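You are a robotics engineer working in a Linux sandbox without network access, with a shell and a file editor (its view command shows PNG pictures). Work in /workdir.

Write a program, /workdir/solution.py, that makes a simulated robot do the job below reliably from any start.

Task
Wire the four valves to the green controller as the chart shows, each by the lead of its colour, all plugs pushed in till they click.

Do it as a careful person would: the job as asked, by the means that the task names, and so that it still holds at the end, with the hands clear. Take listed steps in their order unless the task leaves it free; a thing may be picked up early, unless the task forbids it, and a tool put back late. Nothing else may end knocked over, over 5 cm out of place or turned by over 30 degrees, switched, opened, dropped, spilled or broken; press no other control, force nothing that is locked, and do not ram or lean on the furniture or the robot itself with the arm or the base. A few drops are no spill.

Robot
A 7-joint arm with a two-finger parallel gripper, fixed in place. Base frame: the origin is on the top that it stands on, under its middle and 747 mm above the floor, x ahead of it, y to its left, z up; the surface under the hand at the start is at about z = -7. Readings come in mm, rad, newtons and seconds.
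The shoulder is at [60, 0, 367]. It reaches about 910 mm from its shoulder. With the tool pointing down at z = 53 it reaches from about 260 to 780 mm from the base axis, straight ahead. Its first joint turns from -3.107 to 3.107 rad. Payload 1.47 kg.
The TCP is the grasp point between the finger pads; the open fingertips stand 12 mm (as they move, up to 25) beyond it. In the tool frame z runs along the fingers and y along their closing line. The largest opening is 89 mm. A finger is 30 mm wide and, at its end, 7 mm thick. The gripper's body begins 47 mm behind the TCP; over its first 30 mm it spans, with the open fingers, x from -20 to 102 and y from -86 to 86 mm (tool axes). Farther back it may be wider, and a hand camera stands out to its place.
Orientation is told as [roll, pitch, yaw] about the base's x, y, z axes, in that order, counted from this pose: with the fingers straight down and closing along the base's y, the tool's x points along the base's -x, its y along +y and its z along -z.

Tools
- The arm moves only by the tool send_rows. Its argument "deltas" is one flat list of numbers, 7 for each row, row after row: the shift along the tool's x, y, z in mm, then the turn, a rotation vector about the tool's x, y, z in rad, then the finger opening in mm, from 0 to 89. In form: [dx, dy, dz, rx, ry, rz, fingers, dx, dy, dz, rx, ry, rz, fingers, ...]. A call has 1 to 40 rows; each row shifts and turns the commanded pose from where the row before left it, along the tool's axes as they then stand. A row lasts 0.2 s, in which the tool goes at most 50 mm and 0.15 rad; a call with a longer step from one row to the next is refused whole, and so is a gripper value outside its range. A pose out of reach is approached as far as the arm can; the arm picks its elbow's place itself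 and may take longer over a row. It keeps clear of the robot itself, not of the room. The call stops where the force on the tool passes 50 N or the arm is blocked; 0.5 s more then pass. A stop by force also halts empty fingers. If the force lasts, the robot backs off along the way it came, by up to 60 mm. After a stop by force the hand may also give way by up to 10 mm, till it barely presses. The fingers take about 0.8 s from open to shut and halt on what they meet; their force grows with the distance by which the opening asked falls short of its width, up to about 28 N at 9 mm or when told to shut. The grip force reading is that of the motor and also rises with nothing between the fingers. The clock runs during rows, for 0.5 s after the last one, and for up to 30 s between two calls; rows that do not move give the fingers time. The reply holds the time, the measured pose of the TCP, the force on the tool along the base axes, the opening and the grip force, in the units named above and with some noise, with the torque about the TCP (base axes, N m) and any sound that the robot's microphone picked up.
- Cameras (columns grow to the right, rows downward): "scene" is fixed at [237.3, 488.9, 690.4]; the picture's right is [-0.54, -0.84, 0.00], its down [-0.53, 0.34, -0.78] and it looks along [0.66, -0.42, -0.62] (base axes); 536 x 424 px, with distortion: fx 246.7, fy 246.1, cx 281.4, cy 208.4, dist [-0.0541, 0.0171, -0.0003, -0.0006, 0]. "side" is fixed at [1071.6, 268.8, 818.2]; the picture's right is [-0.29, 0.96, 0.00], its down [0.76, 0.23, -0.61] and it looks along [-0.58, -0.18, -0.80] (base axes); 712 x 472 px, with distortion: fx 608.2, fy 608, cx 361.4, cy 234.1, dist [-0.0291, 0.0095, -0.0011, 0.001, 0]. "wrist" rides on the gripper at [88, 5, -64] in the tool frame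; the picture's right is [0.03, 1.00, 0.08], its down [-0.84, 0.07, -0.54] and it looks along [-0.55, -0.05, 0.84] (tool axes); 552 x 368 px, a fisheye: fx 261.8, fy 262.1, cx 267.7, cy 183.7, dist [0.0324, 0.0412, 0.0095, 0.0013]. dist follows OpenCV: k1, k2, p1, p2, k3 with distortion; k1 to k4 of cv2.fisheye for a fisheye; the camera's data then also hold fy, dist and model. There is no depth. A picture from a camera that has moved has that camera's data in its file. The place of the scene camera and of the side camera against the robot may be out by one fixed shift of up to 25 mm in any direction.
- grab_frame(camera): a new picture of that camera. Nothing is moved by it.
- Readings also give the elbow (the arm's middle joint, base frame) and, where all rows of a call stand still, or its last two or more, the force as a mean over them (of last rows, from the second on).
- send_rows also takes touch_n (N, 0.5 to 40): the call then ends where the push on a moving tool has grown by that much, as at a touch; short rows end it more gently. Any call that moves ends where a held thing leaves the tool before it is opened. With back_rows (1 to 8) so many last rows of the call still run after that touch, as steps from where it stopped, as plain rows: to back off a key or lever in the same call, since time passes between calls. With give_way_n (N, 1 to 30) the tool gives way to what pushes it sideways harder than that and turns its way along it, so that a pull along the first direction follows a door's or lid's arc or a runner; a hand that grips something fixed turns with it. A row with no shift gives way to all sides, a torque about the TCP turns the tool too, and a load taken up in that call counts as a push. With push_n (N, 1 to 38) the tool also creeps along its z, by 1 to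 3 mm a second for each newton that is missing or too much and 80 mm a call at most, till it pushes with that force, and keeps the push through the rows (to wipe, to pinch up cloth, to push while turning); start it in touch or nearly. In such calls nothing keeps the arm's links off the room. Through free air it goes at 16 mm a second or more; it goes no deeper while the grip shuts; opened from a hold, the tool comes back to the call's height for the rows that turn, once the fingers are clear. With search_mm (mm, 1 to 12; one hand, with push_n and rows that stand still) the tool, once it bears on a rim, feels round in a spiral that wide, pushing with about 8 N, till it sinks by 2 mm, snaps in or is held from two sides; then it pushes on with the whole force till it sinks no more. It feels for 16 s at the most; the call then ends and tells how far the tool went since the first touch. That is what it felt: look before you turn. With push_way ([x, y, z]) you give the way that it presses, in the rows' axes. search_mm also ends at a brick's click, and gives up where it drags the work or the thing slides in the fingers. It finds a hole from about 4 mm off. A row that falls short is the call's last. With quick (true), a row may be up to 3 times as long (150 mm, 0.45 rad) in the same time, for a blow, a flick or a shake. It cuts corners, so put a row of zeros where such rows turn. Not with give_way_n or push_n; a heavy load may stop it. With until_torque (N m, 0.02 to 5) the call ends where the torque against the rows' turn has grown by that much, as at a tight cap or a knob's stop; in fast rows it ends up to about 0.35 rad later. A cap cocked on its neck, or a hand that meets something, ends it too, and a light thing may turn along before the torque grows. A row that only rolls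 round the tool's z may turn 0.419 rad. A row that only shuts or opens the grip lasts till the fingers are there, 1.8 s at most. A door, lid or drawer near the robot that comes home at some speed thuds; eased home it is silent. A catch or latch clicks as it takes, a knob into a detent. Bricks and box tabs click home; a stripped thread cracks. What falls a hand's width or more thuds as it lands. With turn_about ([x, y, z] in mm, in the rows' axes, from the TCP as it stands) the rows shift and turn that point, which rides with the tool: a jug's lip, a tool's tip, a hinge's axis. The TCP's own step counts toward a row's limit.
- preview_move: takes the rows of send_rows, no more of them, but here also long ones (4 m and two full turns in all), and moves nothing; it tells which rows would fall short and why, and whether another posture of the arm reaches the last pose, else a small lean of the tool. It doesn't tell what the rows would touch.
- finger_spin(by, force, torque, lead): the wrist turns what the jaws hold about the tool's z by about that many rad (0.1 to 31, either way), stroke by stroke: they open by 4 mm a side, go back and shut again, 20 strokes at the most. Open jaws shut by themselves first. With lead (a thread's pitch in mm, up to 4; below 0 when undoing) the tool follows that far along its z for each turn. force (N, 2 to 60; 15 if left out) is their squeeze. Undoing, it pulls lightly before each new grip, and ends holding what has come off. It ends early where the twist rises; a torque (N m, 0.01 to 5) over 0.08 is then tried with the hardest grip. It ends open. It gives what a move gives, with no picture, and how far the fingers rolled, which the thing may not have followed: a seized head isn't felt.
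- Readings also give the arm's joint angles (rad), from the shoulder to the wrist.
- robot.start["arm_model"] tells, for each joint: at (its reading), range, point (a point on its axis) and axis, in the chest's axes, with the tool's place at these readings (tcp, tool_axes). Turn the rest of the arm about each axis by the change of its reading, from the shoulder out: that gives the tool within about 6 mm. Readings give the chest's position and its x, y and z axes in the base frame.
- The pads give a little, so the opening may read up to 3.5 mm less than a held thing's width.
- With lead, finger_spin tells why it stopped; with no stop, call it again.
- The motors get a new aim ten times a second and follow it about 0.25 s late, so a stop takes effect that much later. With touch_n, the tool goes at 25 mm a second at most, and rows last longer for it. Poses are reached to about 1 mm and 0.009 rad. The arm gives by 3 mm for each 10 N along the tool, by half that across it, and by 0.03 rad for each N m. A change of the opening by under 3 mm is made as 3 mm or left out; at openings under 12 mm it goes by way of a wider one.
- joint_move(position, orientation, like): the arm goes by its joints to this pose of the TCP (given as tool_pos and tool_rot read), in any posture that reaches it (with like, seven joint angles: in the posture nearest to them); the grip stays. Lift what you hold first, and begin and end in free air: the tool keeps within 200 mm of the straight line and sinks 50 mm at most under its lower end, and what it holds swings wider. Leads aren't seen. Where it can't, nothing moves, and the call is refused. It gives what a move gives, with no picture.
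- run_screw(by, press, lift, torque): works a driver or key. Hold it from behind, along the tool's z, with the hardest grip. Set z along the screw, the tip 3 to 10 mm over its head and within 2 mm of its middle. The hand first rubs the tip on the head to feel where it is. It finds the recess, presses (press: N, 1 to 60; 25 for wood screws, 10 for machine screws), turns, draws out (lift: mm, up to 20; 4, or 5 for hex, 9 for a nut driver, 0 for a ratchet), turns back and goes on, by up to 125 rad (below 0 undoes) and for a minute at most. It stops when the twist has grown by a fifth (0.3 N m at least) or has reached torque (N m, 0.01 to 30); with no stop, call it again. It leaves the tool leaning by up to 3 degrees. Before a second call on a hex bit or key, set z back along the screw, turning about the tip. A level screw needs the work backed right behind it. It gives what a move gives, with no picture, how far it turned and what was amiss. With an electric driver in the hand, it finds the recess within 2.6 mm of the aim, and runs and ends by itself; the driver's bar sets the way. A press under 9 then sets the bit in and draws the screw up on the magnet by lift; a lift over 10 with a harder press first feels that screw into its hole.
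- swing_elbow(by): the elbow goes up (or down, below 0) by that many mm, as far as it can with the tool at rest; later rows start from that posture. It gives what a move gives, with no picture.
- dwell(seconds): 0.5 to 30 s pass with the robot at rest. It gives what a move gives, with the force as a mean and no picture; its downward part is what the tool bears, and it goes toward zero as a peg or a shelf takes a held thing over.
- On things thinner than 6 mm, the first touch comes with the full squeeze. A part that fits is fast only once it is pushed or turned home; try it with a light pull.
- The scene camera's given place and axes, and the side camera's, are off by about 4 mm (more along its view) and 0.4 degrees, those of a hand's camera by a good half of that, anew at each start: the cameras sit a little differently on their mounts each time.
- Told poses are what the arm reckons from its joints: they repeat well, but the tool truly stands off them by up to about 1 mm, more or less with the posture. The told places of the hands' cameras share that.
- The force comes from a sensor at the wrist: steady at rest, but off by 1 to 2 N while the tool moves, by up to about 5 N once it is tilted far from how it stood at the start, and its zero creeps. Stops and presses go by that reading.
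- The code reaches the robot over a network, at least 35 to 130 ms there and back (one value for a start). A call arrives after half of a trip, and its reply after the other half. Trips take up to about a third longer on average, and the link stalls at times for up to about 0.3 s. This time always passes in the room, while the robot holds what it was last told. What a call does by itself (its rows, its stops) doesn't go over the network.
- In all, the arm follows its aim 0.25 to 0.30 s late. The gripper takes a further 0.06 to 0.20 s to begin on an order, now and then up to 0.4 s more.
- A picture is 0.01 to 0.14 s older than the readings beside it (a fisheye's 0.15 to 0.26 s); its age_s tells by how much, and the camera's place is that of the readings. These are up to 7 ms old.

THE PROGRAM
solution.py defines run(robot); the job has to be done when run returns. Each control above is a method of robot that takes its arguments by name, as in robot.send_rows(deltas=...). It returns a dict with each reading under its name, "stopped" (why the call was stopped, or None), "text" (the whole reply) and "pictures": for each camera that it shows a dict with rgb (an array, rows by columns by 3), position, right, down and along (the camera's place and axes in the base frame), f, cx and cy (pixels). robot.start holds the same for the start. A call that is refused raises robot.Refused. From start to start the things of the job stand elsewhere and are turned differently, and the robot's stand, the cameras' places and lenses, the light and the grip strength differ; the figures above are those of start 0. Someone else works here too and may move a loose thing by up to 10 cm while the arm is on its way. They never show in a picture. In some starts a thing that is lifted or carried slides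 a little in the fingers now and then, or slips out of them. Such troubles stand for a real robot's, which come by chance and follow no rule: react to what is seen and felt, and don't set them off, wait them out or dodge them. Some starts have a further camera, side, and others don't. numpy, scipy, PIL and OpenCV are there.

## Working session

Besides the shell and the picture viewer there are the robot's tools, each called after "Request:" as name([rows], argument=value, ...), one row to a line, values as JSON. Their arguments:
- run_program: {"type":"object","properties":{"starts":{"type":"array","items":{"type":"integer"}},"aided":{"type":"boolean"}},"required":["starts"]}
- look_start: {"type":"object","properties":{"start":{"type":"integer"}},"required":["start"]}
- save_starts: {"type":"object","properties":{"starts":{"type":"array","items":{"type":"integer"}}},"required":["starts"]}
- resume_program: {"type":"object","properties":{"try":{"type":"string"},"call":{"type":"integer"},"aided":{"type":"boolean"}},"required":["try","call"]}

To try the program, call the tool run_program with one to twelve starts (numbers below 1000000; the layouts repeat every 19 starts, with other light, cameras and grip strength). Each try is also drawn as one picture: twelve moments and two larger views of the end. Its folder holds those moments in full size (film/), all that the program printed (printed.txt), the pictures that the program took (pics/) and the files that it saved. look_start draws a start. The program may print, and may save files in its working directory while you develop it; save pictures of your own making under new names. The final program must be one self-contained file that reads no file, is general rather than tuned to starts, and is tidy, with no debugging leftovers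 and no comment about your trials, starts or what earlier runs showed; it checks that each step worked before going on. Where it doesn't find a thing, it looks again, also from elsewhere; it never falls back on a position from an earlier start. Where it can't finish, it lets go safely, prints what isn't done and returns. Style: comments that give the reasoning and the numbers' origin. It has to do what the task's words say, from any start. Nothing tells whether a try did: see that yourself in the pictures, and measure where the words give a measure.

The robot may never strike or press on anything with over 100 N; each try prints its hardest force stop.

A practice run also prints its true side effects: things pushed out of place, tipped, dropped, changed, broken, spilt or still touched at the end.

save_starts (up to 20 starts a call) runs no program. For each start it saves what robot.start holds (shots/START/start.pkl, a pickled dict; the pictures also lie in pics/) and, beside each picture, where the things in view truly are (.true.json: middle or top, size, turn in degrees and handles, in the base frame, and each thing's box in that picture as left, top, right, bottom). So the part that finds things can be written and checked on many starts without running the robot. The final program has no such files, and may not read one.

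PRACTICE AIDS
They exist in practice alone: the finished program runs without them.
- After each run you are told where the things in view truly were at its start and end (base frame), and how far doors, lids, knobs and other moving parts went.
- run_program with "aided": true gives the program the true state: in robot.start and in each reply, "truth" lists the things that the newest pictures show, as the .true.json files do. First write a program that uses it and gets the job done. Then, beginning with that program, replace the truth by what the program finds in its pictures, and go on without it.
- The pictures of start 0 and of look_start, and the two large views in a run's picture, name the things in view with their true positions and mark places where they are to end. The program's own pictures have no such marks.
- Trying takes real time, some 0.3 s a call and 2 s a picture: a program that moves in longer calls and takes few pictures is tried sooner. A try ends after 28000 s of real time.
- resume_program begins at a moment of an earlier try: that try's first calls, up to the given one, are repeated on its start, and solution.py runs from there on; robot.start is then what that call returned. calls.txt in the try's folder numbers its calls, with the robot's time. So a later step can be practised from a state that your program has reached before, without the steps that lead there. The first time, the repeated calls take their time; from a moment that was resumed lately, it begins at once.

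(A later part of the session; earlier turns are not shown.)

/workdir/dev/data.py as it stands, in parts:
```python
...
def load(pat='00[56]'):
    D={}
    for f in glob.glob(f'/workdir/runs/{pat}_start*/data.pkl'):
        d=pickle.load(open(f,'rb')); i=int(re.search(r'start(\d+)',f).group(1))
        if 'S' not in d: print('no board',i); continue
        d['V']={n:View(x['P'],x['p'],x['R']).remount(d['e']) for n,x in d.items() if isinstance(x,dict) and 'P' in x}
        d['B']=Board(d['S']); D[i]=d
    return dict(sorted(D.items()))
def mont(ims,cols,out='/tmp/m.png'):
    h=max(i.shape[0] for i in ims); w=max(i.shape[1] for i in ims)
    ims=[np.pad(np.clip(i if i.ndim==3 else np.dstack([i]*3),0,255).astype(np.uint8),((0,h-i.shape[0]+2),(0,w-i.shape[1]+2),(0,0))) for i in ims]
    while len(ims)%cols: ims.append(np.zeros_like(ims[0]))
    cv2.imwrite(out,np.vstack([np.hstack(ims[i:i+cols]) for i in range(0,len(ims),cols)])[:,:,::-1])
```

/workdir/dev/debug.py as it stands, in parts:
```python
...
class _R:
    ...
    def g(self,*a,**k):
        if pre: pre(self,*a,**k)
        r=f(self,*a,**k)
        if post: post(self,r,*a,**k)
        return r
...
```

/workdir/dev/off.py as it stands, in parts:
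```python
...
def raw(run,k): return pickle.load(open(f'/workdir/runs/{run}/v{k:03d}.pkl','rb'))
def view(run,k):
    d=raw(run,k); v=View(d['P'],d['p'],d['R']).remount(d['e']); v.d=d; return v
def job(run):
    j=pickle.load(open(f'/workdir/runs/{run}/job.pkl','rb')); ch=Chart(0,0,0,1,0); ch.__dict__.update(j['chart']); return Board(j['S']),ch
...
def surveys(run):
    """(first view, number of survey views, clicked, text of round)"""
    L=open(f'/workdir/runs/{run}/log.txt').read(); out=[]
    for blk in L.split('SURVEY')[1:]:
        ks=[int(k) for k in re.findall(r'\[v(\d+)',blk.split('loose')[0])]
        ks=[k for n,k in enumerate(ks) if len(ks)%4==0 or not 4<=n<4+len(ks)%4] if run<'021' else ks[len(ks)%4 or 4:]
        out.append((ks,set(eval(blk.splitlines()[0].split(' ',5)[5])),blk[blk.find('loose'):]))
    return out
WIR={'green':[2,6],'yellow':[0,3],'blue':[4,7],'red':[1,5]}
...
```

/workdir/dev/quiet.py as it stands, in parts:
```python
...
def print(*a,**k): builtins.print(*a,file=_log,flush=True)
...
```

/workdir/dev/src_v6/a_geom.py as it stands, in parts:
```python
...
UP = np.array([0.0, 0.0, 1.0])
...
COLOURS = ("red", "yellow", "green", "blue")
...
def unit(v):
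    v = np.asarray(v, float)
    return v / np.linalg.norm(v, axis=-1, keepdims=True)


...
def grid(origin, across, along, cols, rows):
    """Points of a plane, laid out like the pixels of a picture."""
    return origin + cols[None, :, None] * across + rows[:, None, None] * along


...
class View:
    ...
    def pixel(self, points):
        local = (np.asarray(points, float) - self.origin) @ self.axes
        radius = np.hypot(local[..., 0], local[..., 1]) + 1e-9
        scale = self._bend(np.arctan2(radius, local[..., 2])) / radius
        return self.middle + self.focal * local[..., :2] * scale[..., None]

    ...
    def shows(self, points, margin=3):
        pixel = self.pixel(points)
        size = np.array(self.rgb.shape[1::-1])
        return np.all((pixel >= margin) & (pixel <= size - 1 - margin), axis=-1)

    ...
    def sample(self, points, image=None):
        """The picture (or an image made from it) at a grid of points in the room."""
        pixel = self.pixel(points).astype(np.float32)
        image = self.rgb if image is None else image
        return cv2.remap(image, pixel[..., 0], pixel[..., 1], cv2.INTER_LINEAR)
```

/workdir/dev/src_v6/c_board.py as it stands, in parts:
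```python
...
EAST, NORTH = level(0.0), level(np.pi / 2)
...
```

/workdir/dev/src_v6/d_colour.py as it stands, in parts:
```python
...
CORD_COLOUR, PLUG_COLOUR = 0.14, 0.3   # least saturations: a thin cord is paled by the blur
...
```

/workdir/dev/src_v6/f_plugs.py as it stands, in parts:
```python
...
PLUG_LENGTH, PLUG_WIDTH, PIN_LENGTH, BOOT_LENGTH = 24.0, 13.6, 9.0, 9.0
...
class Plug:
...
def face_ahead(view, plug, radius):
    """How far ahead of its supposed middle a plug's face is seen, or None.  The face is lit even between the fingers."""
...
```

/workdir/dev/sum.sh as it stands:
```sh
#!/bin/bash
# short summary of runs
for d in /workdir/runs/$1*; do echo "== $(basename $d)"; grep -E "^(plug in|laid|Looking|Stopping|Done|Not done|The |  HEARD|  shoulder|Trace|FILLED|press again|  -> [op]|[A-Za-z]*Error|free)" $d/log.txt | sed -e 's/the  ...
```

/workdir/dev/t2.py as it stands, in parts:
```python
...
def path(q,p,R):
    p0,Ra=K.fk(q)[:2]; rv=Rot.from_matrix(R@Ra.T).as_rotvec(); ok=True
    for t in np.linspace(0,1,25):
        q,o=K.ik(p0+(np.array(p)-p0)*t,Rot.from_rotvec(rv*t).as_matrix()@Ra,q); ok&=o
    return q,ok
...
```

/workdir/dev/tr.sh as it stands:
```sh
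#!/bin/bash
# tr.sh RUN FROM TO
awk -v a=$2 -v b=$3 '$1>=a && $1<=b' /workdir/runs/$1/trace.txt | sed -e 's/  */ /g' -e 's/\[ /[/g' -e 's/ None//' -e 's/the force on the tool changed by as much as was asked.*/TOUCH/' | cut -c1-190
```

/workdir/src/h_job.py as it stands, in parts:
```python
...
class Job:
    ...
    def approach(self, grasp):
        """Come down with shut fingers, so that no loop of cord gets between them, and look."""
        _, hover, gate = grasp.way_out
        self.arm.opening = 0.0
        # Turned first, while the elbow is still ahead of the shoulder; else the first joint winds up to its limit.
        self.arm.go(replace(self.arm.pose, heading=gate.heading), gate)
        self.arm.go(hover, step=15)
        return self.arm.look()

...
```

```bash
cd /workdir/dev && cat data.py | head -30 && cat > seated.py <<'E'
from off import *
import os
runs=sorted(os.path.basename(p) for p in glob.glob('/workdir/runs/0[12][1345]_*') if os.path.basename(p)[:3] in ('013','014','015','021','025'))
for run in runs:
    L=open(f'/workdir/runs/{run}/log.txt').read()
    if 'Done' not in L: continue
    ks=[int(k) for k in re.findall(r'\[v(\d+)',L[:L.rfind('FILLED')])][-4:]
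    B,ch=job(run); V=[view(run,k) for k in ks]; out=[]
    for i in range(8):
        c=next(c for c in WIR if i in WIR[c]); g=[]
        for v in V:
            p=Plug(c,B.sockets[i]+PLUG_LENGTH*B.scale/2*UP,-UP)
            r=unit(p.middle-v.origin)
            if v.shows(p.middle,25) and r[2]>-0.85 and np.linalg.norm(p.middle-v.origin)<260:
                f=face_ahead(v,p,PLUG_WIDTH*B.scale/2)
                if f is not None: g.append(PLUG_LENGTH*B.scale/2-f)
        out.append('/'.join(f'{x:.1f}' for x in g))
    print(run[:3],run[9:],' | '.join(out))
E
python3 seated.py
```

```text
import glob,pickle,sys,re
exec(''.join(open(f).read() for f in sorted(glob.glob('/workdir/src/*.py'))))
np.set_printoptions(suppress=True,precision=2,linewidth=200)
def load(pat='00[56]'):
    D={}
    for f in glob.glob(f'/workdir/runs/{pat}_start*/data.pkl'):
        d=pickle.load(open(f,'rb')); i=int(re.search(r'start(\d+)',f).group(1))
        if 'S' not in d: print('no board',i); continue
        d['V']={n:View(x['P'],x['p'],x['R']).remount(d['e']) for n,x in d.items() if isinstance(x,dict) and 'P' in x}
        d['B']=Board(d['S']); D[i]=d
    return dict(sorted(D.items()))
def mont(ims,cols,out='/tmp/m.png'):
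    h=max(i.shape[0] for i in ims); w=max(i.shape[1] for i in ims)
    ims=[np.pad(np.clip(i if i.ndim==3 else np.dstack([i]*3),0,255).astype(np.uint8),((0,h-i.shape[0]+2),(0,w-i.shape[1]+2),(0,0))) for i in ims]
    while len(ims)%cols: ims.append(np.zeros_like(ims[0]))
    cv2.imwrite(out,np.vstack([np.hstack(ims[i:i+cols]) for i in range(0,len(ims),cols)])[:,:,::-1])
013 22 1.0/0.5 | 1.5/0.7/0.5 | 1.2/1.0/1.0 | 0.5/0.5/0.2 | 1.0/0.7 | 1.0/0.7 | 1.2 | 1.7
013 27 0.3/0.0 | 0.8/0.3/0.5 | 0.8/1.3 | 0.0/0.0/0.8 | 0.5/1.0 | 1.3/1.5 | 1.8 | 0.5
013 29 0.3/0.3 | 0.6/0.8/0.6 | 1.3/1.1/0.6 | 0.8/0.1/-0.2 | 1.1/0.3 | 0.8/0.3 | 1.1 | 0.6
013 35 0.7/0.5 | 1.0/1.0/0.5 | 1.2/0.7/1.0 | 0.7/0.2/0.2 | 0.5/0.5 | 0.7/0.5 | 0.7 | 0.5
013 37 0.8/-0.2 | 1.3/0.5/0.3 | 1.8/0.8 | 1.3/0.0/-1.0 | 2.3/0.8 | 1.5/0.0 | 1.0 | 1.5
013 38 1.0/0.5 | 1.0/1.0/0.3 | 1.3/1.0/0.3 | 1.0/0.8/-1.0 | 1.0/0.0 | 1.0/-0.2 | 0.8 | 0.5
014 30 0.5/0.0 | 1.0/0.8/0.5 | 1.0/1.0/0.8 | 0.8/0.8/0.0 | 1.0/0.5 | 0.8/0.8 | 1.0 | 0.8
014 32 1.4/0.4 | 1.9/1.4/0.1 | 2.1/1.1/-0.4 | 1.9/0.4/-0.6 | 1.4/-0.6 | 1.6/0.1 | 0.9 | 1.4
014 33 0.9/0.2 | 1.2/0.9/0.4 | 1.7/0.7/0.7 | 0.4/0.2/-0.6 | 6.7/9.4 | 0.4/0.4 | 1.2 | 0.7
014 36 1.0/0.0 | 1.8/1.0/0.8 | 1.5/1.5/0.8 | 0.8/0.8/0.0 | 1.3/0.5 | 1.8/0.5 | 1.3 | 0.3
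014 48 -0.2/0.1 | 0.3/0.1/0.1 | 0.6/0.6/0.1 | 0.1/0.1/-0.2 | 0.8/0.3 | 0.3/0.3 | 1.1 | 0.3
014 56 -0.3/-0.3 | 0.5/0.2/0.2 | 0.2/0.5/-0.0 | -0.0/-0.5/-0.8 | 1.0/0.5 | 0.5/-0.3 | -0.0 | 0.2
015 20 0.7/1.0 | 1.0/1.5/1.0 | 1.7/1.7/1.0 | 1.0/1.0/-0.0 | 2.0/1.7 | 1.0/0.5 | 0.7 | 0.7
015 21 0.3/0.3 | 0.8/0.3/0.8 | 0.5/1.3/1.0 | 0.0/0.5/0.3 | 0.8/0.8 | 1.3/0.8 | 0.8 | 0.3
015 24 0.2/-0.1 | 0.4/0.2/-0.3 | 1.2/0.9/0.4 | 1.2/0.9/0.2 | 0.9/0.2 | 0.9/0.7 | 0.7 | 0.4
015 25 0.4/0.4 | 0.9/1.4/0.4 | 1.4/0.4/0.1 | 0.6/0.1/-0.6 | 0.6/-0.1 | 0.6/-0.1 | 0.6 | 0.4
015 26 0.4/0.9/0.6 | 0.9/1.4/0.4 | 1.9/1.1/1.1 | 0.9/0.1/0.1 | 0.9/0.6 | 0.9/0.1 | 0.9 | 0.9
015 28 0.5/0.5 | 0.8/0.5/0.5 | 1.3/2.0/1.5 | -0.2/-0.5/0.3 | 0.8/0.8 | 0.0/0.5 | 0.8 | 0.8
015 31 0.5/0.5 | 0.7/0.5/0.5 | 0.5/0.2/0.2 | 0.2/0.2/-0.0 | 0.7/0.2 | 0.2/-0.3 | 0.7 | 1.0
015 32 0.4/-0.6 | 1.1/0.4/-0.1 | 1.9/1.4/-0.1 | 1.1/0.4/-0.9 | 0.9/-0.6 | 1.4/-0.6 | 1.4 | 1.9
021 41 0.5/-0.3 | 1.0/1.0/0.5 | 1.5/1.7/1.0 | 0.5/0.2/-0.3 | 1.0/0.5 | 0.7/0.2 | 0.7 | 1.0
021 42 -0.6/-0.6 | 0.4/-0.3/-0.6 | 1.4/0.4 | 0.9/-0.3 | 8.7/9.7 | 0.4/-0.8 | 0.9 | 0.7
021 46 0.3/0.0 | 1.0/0.5/0.5 | 1.5/1.3 | 0.8/0.3/0.5 | 0.8/0.5 | 0.8/0.3 | 0.8 | 0.8
021 49 0.8/0.5 | 1.8/1.5/0.8 | 1.8/1.5/0.8 | 1.3/1.3/0.5 | 1.5/0.5 | 1.0/0.3 | 1.5 | 1.3
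025 43 0.9/0.2 | 1.7/0.7/0.2 | 2.7/1.7/0.7 | 1.2/0.7/-0.1 | 0.9/0.7 | 0.7/-0.1 | 1.9 | 0.4
025 47 0.5/0.0 | 0.5/0.5/0.3 | 1.0/0.3/0.5 | 1.0/-0.2/0.0 | -0.2/-0.2 | 0.0/-0.2 | -0.2 | -1.0
025 51 0.1/0.1 | 0.6/0.6/0.9 | 0.9/1.1/0.6 | -0.4/-0.1/-0.6 | 0.1/0.1 | 0.4/0.4 | 0.6 | 0.6
025 68 -0.2/-0.5 | 0.5/0.3/0.0 | 1.8/1.0/0.8 | 1.0/0.5/-0.2 | 0.5/-0.5 | 0.0/-0.7 | 0.5 | 0.8
025 80 0.4/0.7 | 0.7/0.9/0.4 | 1.2/1.2 | 1.2/0.4/0.2 | 5.4/4.9 | 0.9/-0.1 | 1.7 | 1.4
```

```bash
cd /workdir/dev && cat > seated2.py <<'E'
from off import *
ims=[]
for run in sys.argv[1:]:
    L=open(f'/workdir/runs/{run}/log.txt').read()
    ks=[int(k) for k in re.findall(r'\[v(\d+)',L[:L.rfind('FILLED')])][-4:]
    B,ch=job(run)
    for k in ks[2:]:
        v=view(run,k); c=v.pixel(B.sockets[4]+10*UP).astype(int)
        im=cv2.resize(v.rgb[c[1]-40:c[1]+30,c[0]-45:c[0]+45],None,fx=3.5,fy=3.5,interpolation=cv2.INTER_CUBIC); im=np.clip(im,0,255).astype(np.uint8); cv2.putText(im,run,(3,14),0,.5,(255,255,0)); ims.append(im)
mont(ims,4)
E
python3 seated2.py 014_start33 021_start42 025_start80 025_start43
```

```text
Traceback (most recent call last):
  File "/workdir/dev/seated2.py", line 9, in <module>
    im=cv2.resize(v.rgb[c[1]-40:c[1]+30,c[0]-45:c[0]+45],None,fx=3.5,fy=3.5,interpolation=cv2.INTER_CUBIC); im=np.clip(im,0,255).astype(np.uint8); cv2.putText(im,run,(3,14),0,.5,(255,255,0)); ims.append(im)
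cv2.error: OpenCV(4.12.0) /io/opencv/modules/imgproc/src/resize.cpp:4208: error: (-215:Assertion failed) !ssize.empty() in function 'resize'
```

View /tmp/m.png

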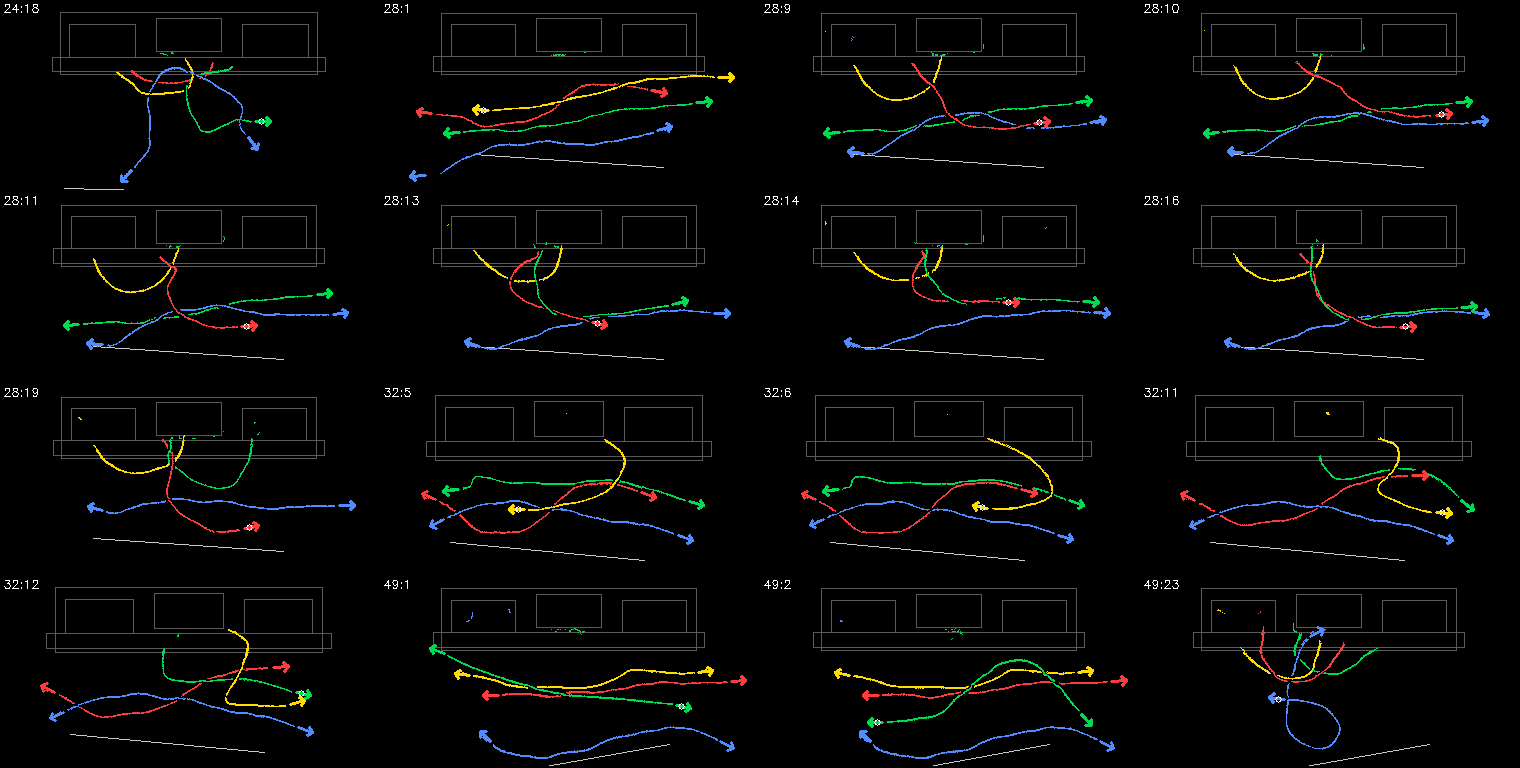

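```bash
cd /workdir/dev && cat > seated2.py <<'E'
from off import *
ims=[]
for run in sys.argv[1:]:
    L=open(f'/workdir/runs/{run}/log.txt').read()
    ks=[int(k) for k in re.findall(r'\[v(\d+)',L[:L.rfind('FILLED')])][-4:]
    B,ch=job(run)
    for k in ks[2:]:
        v=view(run,k); c=v.pixel(B.sockets[4]+10*UP)
        im=cv2.resize(cv2.getRectSubPix(v.rgb,(90,70),tuple(c)),None,fx=3.5,fy=3.5,interpolation=cv2.INTER_CUBIC); im=np.clip(im,0,255).astype(np.uint8); cv2.putText(im,run,(3,14),0,.5,(255,255,0)); ims.append(im)
mont(ims,4)
E
python3 seated2.py 014_start33 021_start42 025_start80 025_start43
```

```text
(no output)
```

View /tmp/m.png

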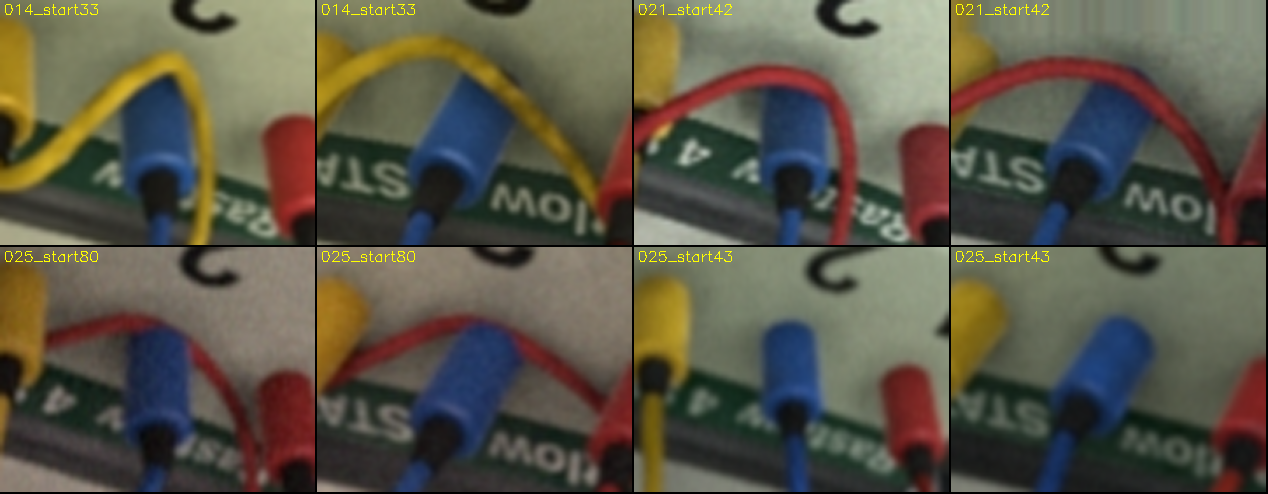

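```bash
cd /workdir/dev && cat > before.py <<'E'
from off import *
ims=[]
for run in sys.argv[2:]:
    L=open(f'/workdir/runs/{run}/log.txt').read()
    blk=L[L.rfind('plug in '+sys.argv[1]):]; pre=L[:L.rfind('plug in '+sys.argv[1])]
    ks=[int(k) for k in re.findall(r'\[v(\d+)',blk[:blk.find('push')])]
    k0=[int(k) for k in re.findall(r'\[v(\d+)',pre)][-1]
    for k in (k0,ks[-1]):
        im=raw(run,k)['P']['rgb'].copy(); cv2.putText(im,f'{run}:{k}',(3,14),0,.5,(255,255,0)); ims.append(cv2.resize(im,None,fx=.75,fy=.75,interpolation=cv2.INTER_AREA))
mont(ims,4)
E
python3 before.py "blue 4" 014_start33 021_start42 025_start80 014_start31
```

```text
(no output)
```

View /tmp/m.png

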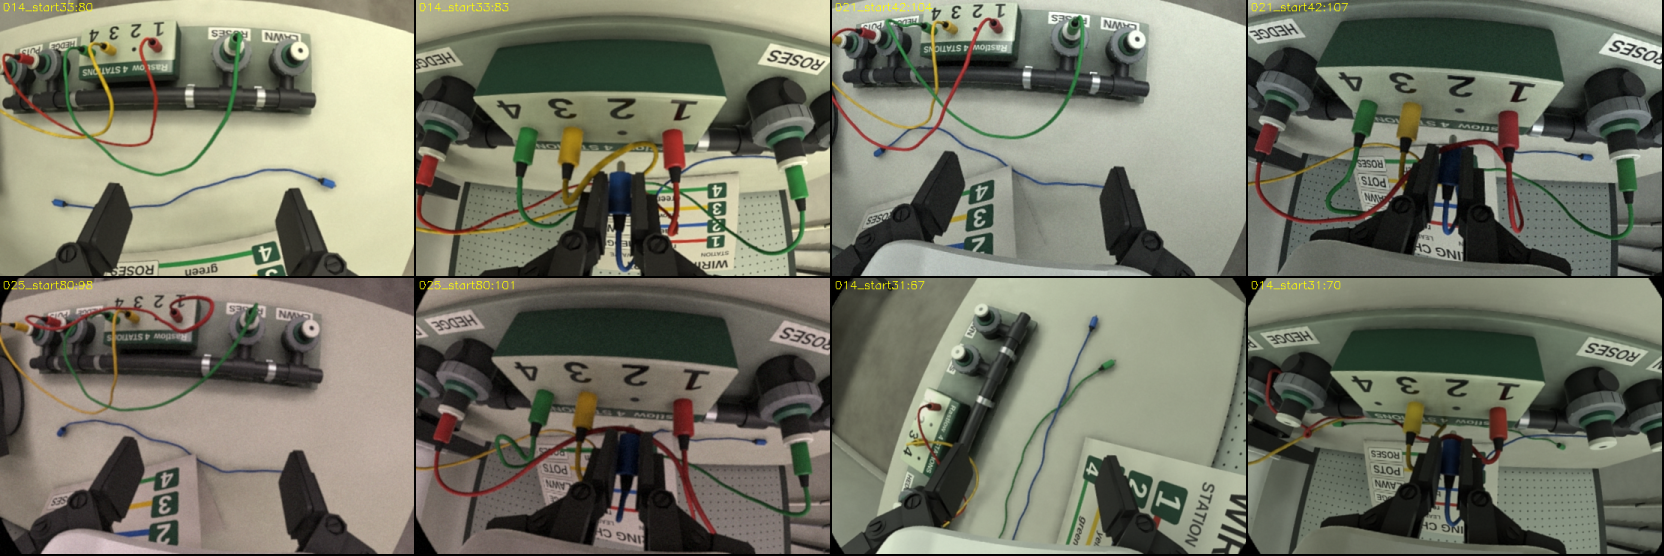

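```bash
cd /workdir/dev && cat > across.py <<'E'
from off import *
import os
runs=sorted(os.path.basename(p) for p in glob.glob('/workdir/runs/0*_*') if os.path.basename(p)[:3] in ('011','012','013','014','015','021','025'))
R=[]
for run in runs:
    L=open(f'/workdir/runs/{run}/log.txt').read(); B,ch=job(run)
    for blk in L.split('plug in ')[1:]:
        blk=blk.split('SURVEY')[0]
        if 'push' not in blk: continue
        c,i=blk.split()[:2]; i=int(i)
        k=[int(k) for k in re.findall(r'\[v(\d+)',blk[:blk.find('push')])][-1]
        v=view(run,k)
        P=grid(B.sockets[i]+30*UP,v.tool_axes[:,1],-UP,np.arange(-12.0,13),np.arange(-8.0,14))
        sc={o:np.mean((v.sample(P,v.colours[o]*np.minimum(v.brightness/.45,1)**2)>PLUG_COLOUR).sum(0)>=2) for o in COLOURS if o!=c}
        sc0={o:np.mean((v.sample(P,v.colours[o])>PLUG_COLOUR).sum(0)>=2) for o in COLOURS if o!=c}
        px=v.pixel(B.sockets[i]+30*UP)
        R.append((run,k,c,i,sc,sc0,cv2.getRectSubPix(v.rgb,(150,110),tuple(px)).astype(np.uint8),'shoulder' in blk))
pickle.dump(R,open('/tmp/across.pkl','wb'))
print(len(R))
E
python3 across.py && cat > /tmp/a.py <<'E'
from off import *
R=pickle.load(open('/tmp/across.pkl','rb'))
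f=lambda r:max(v for o,v in r[5].items() if o!='green')
print(np.histogram([f(r) for r in R],np.arange(0,1.11,.1))[0]); print(np.histogram([r[5].get('green',0) for r in R],np.arange(0,1.11,.1))[0]);print(np.histogram([r[4].get('green',0) for r in R],np.arange(0,1.11,.1))[0])
ims=[]
for r in sorted(R,key=f)[::-1][:30]+sorted(R,key=lambda r:-r[4].get('green',0))[:10]:
    im=r[6].copy(); cv2.putText(im,f'{r[0][:3]}_{r[0][9:]} {f(r):.1f} {r[4].get("green",0):.1f}{" S"*r[7]}',(1,10),0,.4,(255,0,255)); ims.append(im)
mont(ims,10)
E
PYTHONPATH=. python3 /tmp/a.py
```

```text
320Traceback (most recent call last):
  File "/tmp/a.py", line 1, in <module>
    from off import *
  File "/workdir/dev/off.py", line 1, in <module>
    from data import *
  File "/workdir/dev/data.py", line 2, in <module>
    exec(''.join(open(f).read() for f in sorted(glob.glob('/workdir/src/*.py'))))
    ~~~~^^^^^^^^^^^^^^^^^^^^^^^^^^^^^^^^^^^^^^^^^^^^^^^^^^^^^^^^^^^^^^^^^^^^^^^^^
  File "<string>", line 14, in <module>
ModuleNotFoundError: No module named 'cv2'
```

View /tmp/m.png

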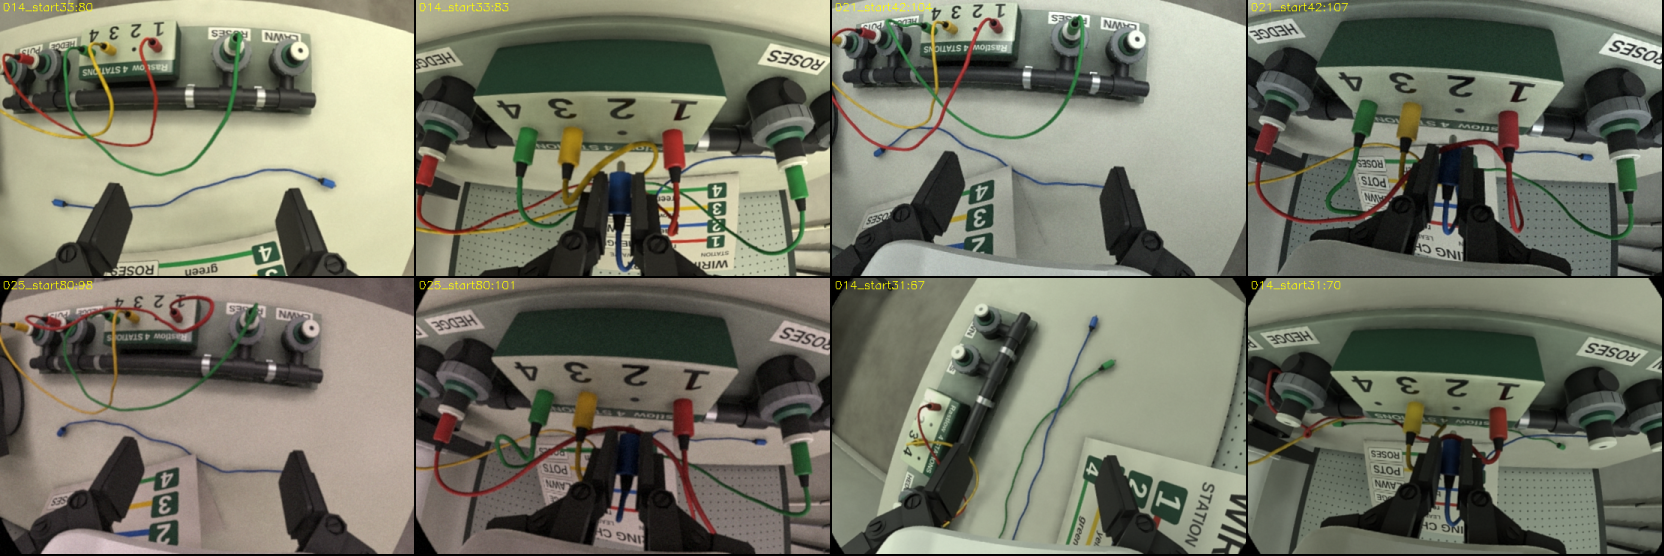

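```bash
cd /workdir/dev && mv /tmp/a.py across2.py && rm /tmp/m.png && python3 across2.py
```

```text
[219  21  30  13  14  10   5   2   5   0   1]
[287   0   7   2   2   7   3   6   3   0   3]
[287   0   9   2   1   6   3   6   3   0   3]
```

View /tmp/m.png

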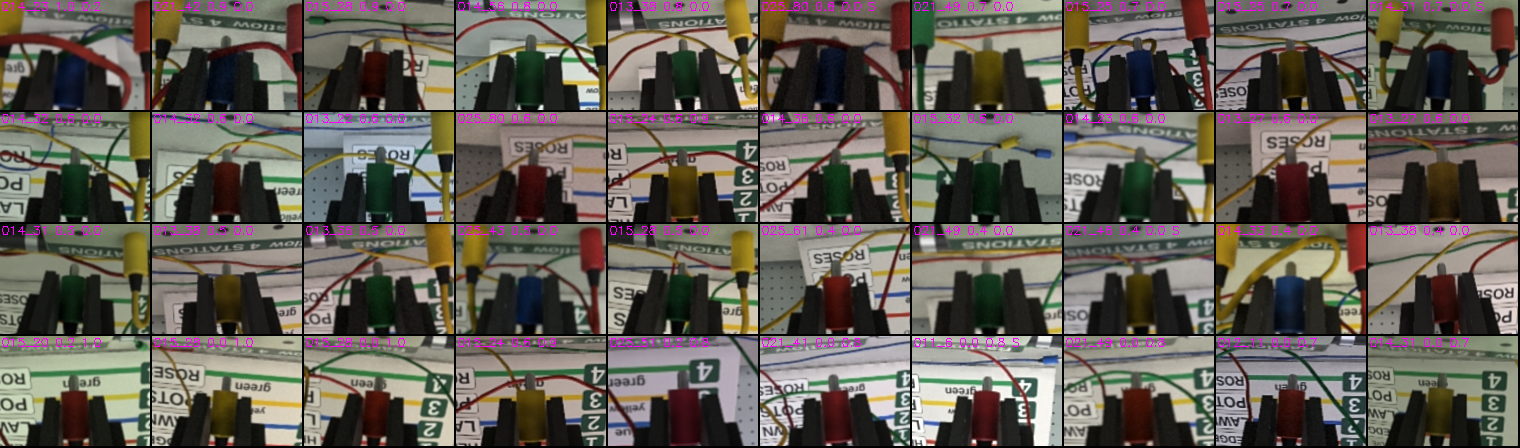

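```bash
cd /workdir && dev/sum.sh 025_start80; n=$(tail -1 runs/025_start80/trace.txt | cut -d' ' -f1); dev/tr.sh 025_start80 $((n-52)) $n | grep -E "w 0\.|w -|w 1\.|TOUCH" | sed -e 's/ q \[[^]]*\]//' ; ls runs/025_start80/film | tail -4
```

```text
== 025_start80
+y3|lay|+y0|lay|+g6|+g2|+r5|+r1|lay|free: chart [-66. 1. 0.] 109|lay|free: chart [-0. 0. 0.] 109|+b4|!the blue plug has slipped in the fingers.|+b4|part way|free: caught True call 620|shoulder|lay*3|!TOUCH;|free: chart [-25. 10. 0.] 115|lay*2|free: chart [19. 4. 0.] 113|lay*2|free: chart [-39. 3. 0.] 120|+b7|F|free: chart [ 6. -6. 0.] 119|free: chart [ 15. -14. 0.] 115|Done|
1006 1882.7 [474.7 -44.7 200.3] [30. 15.] F [1.05 1.42 1.86] w 0.0 
1007 1890.5 [474.7 -44.5 30.4] [30. 15.] F [1.16 1.35 1.72] w 0.0 
1008 1892.7 [500. -61.6 30.9] [30. 15.] F [1.3 1.5 1.9] w 0.0 stopped in row 1: TOUCH
1009 1902.1 [499.4 -62.9 240.3] [30. 15.] F [0.91 1.5 1.6 ] w 0.0 
1015 1912.7 [483.3 -54.1 201.1] [29. 15.] F [1.24 1.35 1.82] w 0.0 
1016 1920.5 [484.3 -54. 30.2] [29. 15.] F [1.12 1.51 1.4 ] w 0.0 
1017 1922.4 [503.8 -66.6 30.9] [29. 15.] F [1.1 1.7 1.5] w 0.0 stopped in row 1: TOUCH
1018 1931.8 [502.7 -67.3 240. ] [29. 15.] F [1.3 1.56 1.49] w 0.0 
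1024 1942.4 [483.3 -54.5 199.4] [29. 15.] F [1.42 1.54 1.69] w 0.0 
1025 1950.2 [484.4 -54.7 30.8] [29. 15.] F [1.43 1.54 1.55] w 0.0 
1026 1953.2 [525.6 -82.6 30.8] [29. 15.] F [1.3 1.7 1.7] w 0.0 stopped in row 2: TOUCH
1027 1962.6 [525.4 -83.7 240.4] [29. 15.] F [1.5 1.44 1.42] w 0.0 
1033 1973.7 [506.5 -78.4 200.1] [25. 15.] F [1.68 1.46 1.69] w 0.0 
1034 1981.5 [506.4 -77.5 30.7] [25. 15.] F [1.54 1.56 1.65] w 0.0 
1035 1983.6 [531.9 -92.6 30.6] [25. 15.] F [1.4 1.2 1.6] w 0.0 stopped in row 1: TOUCH
1036 1993.0 [530.8 -93.6 240.5] [25. 15.] F [1.56 1.37 1.76] w 0.0 
08_1088s.png
09_1343s.png
10_1658s.png
11_1995s.png
```

View /workdir/runs/025_start80/film.png

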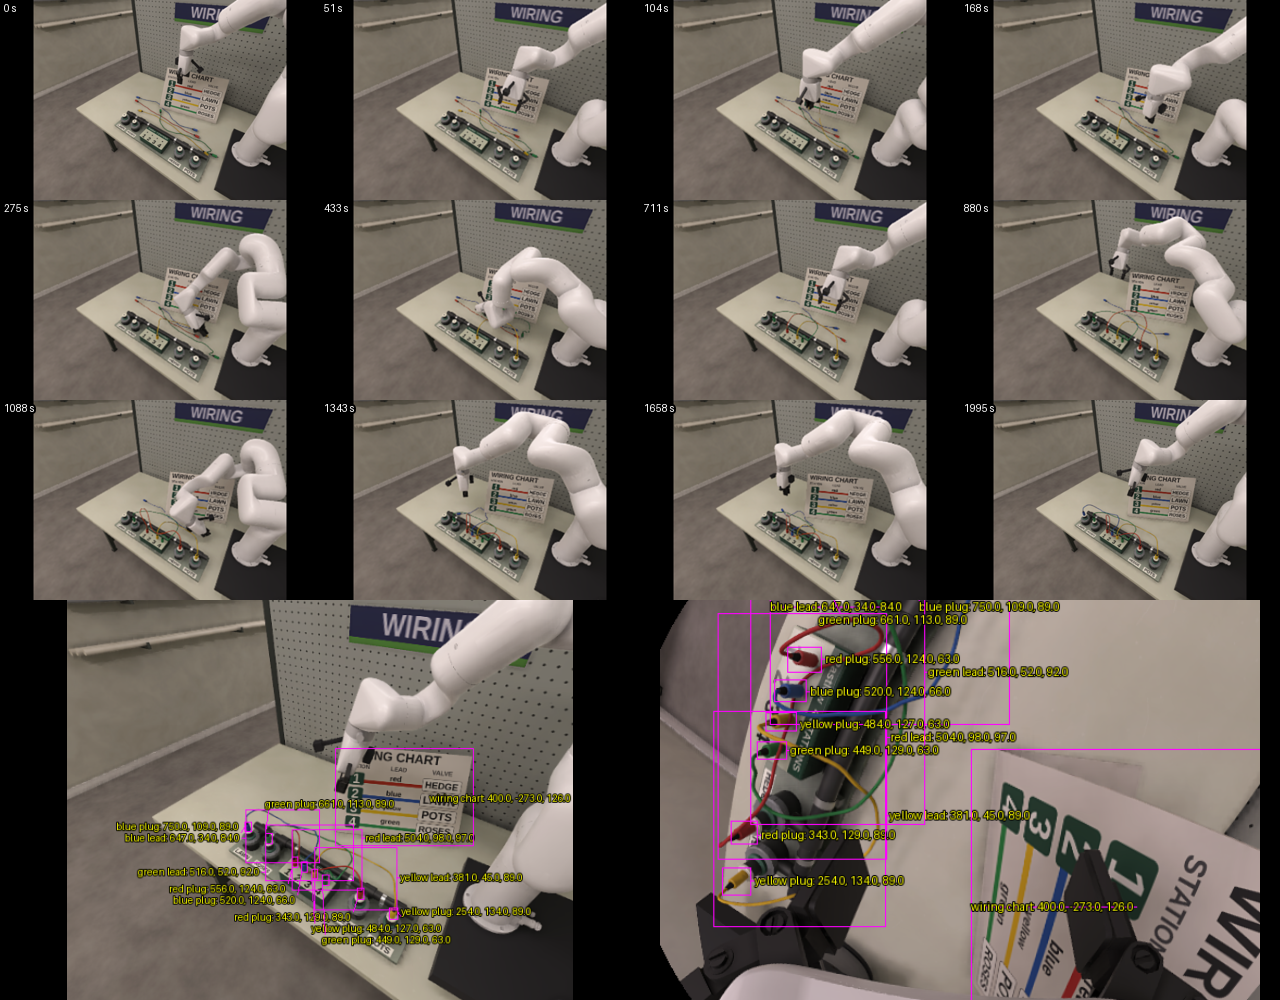

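```bash
cd /workdir/dev && cat > free80.py <<'E'
from off import *
run=sys.argv[1]; ims=[]
S=surveys(run)
for n in map(int,sys.argv[2].split(',')):
    ks,cl,txt=S[n]; v=view(run,ks[0]-1); B,ch=job(run)
    P=grid(np.array([0,0,B.origin[2]]),EAST,NORTH,np.arange(250,850,1.5),np.arange(60,-330,-1.5))
    im=v.sample(P).astype(np.uint8); a=[l for l in txt.splitlines() if l.startswith(('plug in','laid','Looking','  closed'))]
    for j,l in enumerate([str(n)]+a): cv2.putText(im,re.sub(' +',' ',l)[:48],(3,12+12*j),0,.4,(255,0,255))
    ims.append(im)
mont(ims,4)
E
python3 free80.py 025_start80 7,8,9,10,11,12,13,14,15,16,17,18,19,20 2>&1 | tail -2
```

```text
(no output)
```

View /tmp/m.png

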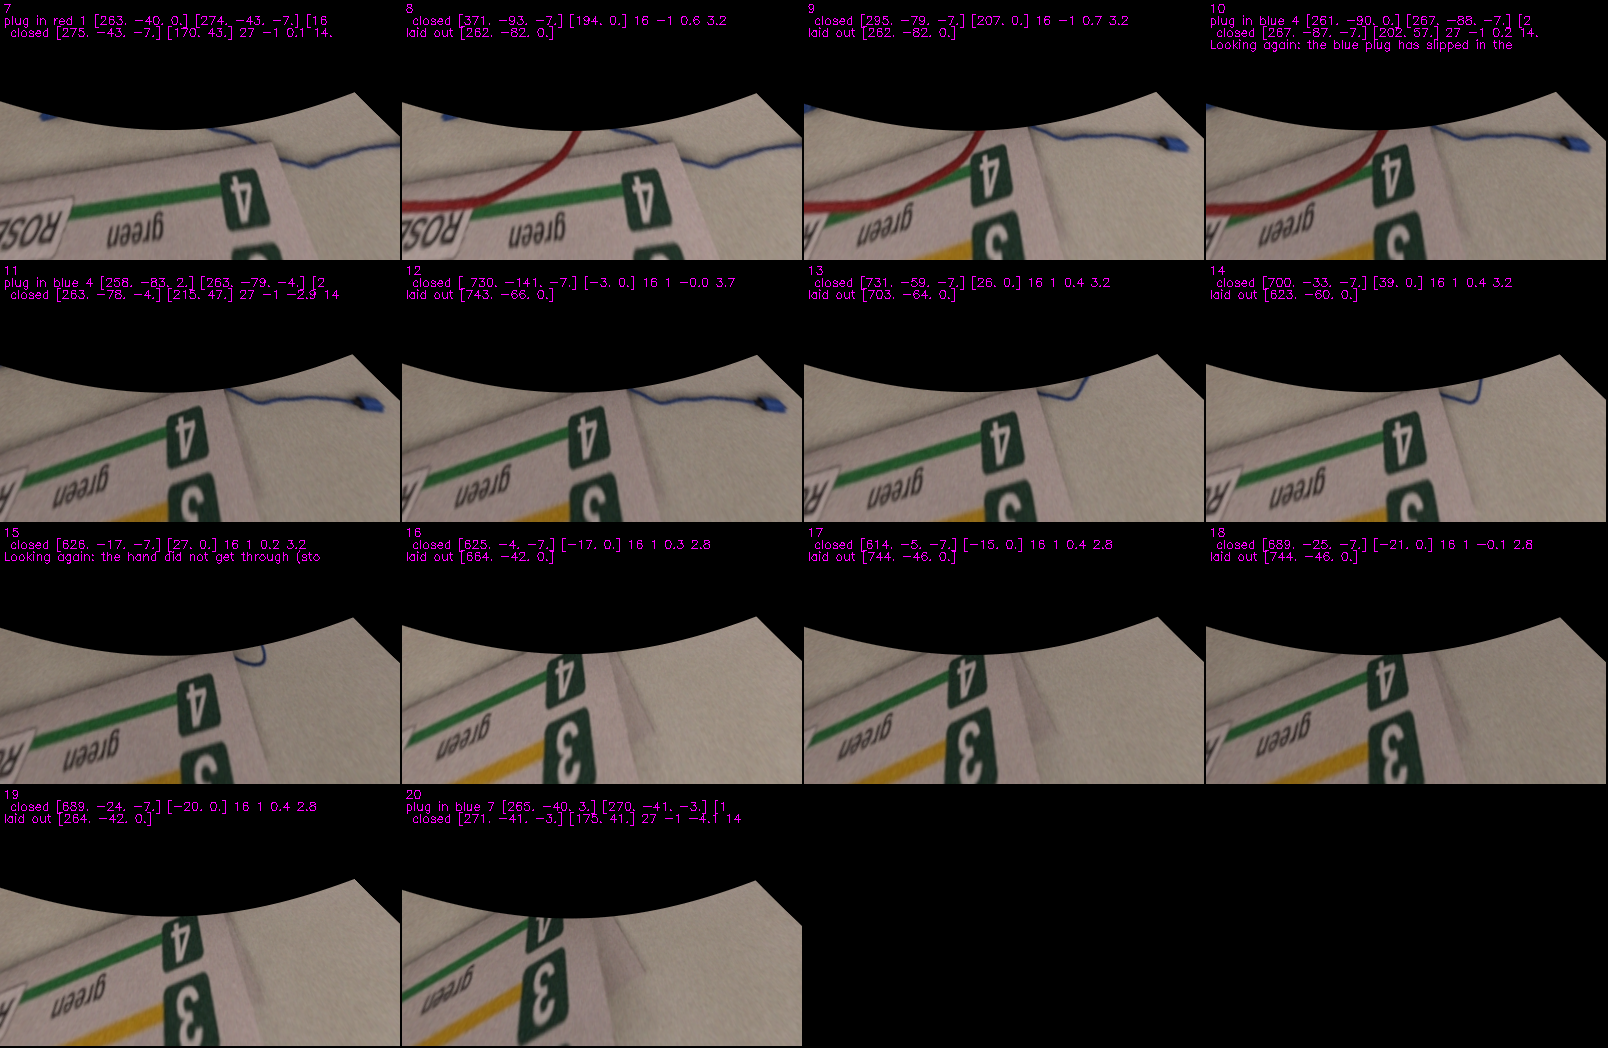

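```bash
cd /workdir/dev && cat > free80.py <<'E'
from off import *
run=sys.argv[1]; ims=[]
S=surveys(run)
L=open(f'/workdir/runs/{run}/log.txt').read()
fin=[int(k) for k in re.findall(r'\[v(\d+)',L[:L.rfind('FILLED')])][-6:]
for k in [S[n][0][2] for n in map(int,sys.argv[2].split(','))]+[fin[0],fin[1],fin[5]]:
    v=view(run,k); B,ch=job(run)
    P=grid(np.array([0,0,B.origin[2]]),EAST,NORTH,np.arange(350,750,1.),np.arange(60,-200,-1.))
    im=v.sample(P).astype(np.uint8) if k not in fin else cv2.resize(v.rgb,(400,266)).astype(np.uint8); cv2.putText(im,str(k),(3,12),0,.4,(255,0,255))
    ims.append(im)
mont(ims,4)
E
python3 free80.py 025_start80 15,16,17,19,20 2>&1 | tail -2; cd ..; grep -n "SURVEY" runs/025_start80/log.txt | tail -3; dev/tr.sh 025_start80 925 972 | grep -E "w (2|3|14)\." | sed -e 's/ q \[[^]]*\]//'
```

```text
361:SURVEY call 854 t 1591.9 [0, 1, 2, 3, 4, 5, 6]
374:SURVEY call 889 t 1657.8 [0, 1, 2, 3, 4, 5, 6]
386:SURVEY call 924 t 1739.3 [0, 1, 2, 3, 4, 5, 6]
952 1786.5 [276. -41.1 22.9] [175. 41.] F [1.65 1.54 1.79] w 14.7 
953 1788.3 [275.3 -41.1 44.4] [173. 41.] F [1.57 1.49 1.53] w 14.7 
954 1791.5 [270.7 -81.5 81.4] [172. 41.] F [1.52 1.72 1.38] w 14.7 
955 1792.6 [270.7 -81.4 81.4] [172. 41.] F [1.56 1.77 1.3 ] w 14.7 
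958 1798.4 [359.7 -51.8 150.3] [173. 14.] F [1.38 1.32 1.34] w 14.7 
959 1812.7 [679.8 -10.4 225.6] [107. -0.] F [1.21 1.44 1.48] w 14.7 
960 1820.7 [745.5 123.4 137.3] [107. -33.] F [1.08 1.39 1.59] w 14.7 
961 1821.7 [745.5 123.5 137.4] [107. -33.] F [1.05 1.36 1.61] w 14.7 
963 1823.4 [746.6 124.4 121.6] [107. -33.] F [1.2 1.52 1.5 ] w 14.7 
964 1825.0 [746.7 124. 117.5] [107. -33.] F [1.07 1.39 1.71] w 14.7 
965 1826.2 [746.2 124.5 116.9] [107. -33.] F [-0.76 1.96 2.71] w 14.7 
966 1827.5 [746. 124.4 116.1] [107. -33.] F [-0.65 1.86 4.23] w 14.7 
967 1828.7 [746. 124.4 115.7] [107. -33.] F [-0.93 1.69 5.35] w 14.7 
968 1829.9 [746. 124.7 115.2] [107. -33.] F [-1.68 1.66 6.7 ] w 14.7 
969 1831.1 [745.9 124.6 114.9] [107. -33.] F [-0.7 2.04 7.41] w 14.7 
970 1832.3 [745.8 124.5 114. ] [107. -33.] F [-1.97 2.02 9.94] w 14.7 
971 1833.5 [745.9 124.7 113.4] [107. -33.] F [-1.65 1.34 10.7 ] w 14.7 
972 1834.7 [745.9 124.7 113.3] [107. -34.] F [-2.26 1.25 11.8 ] w 14.7 
```

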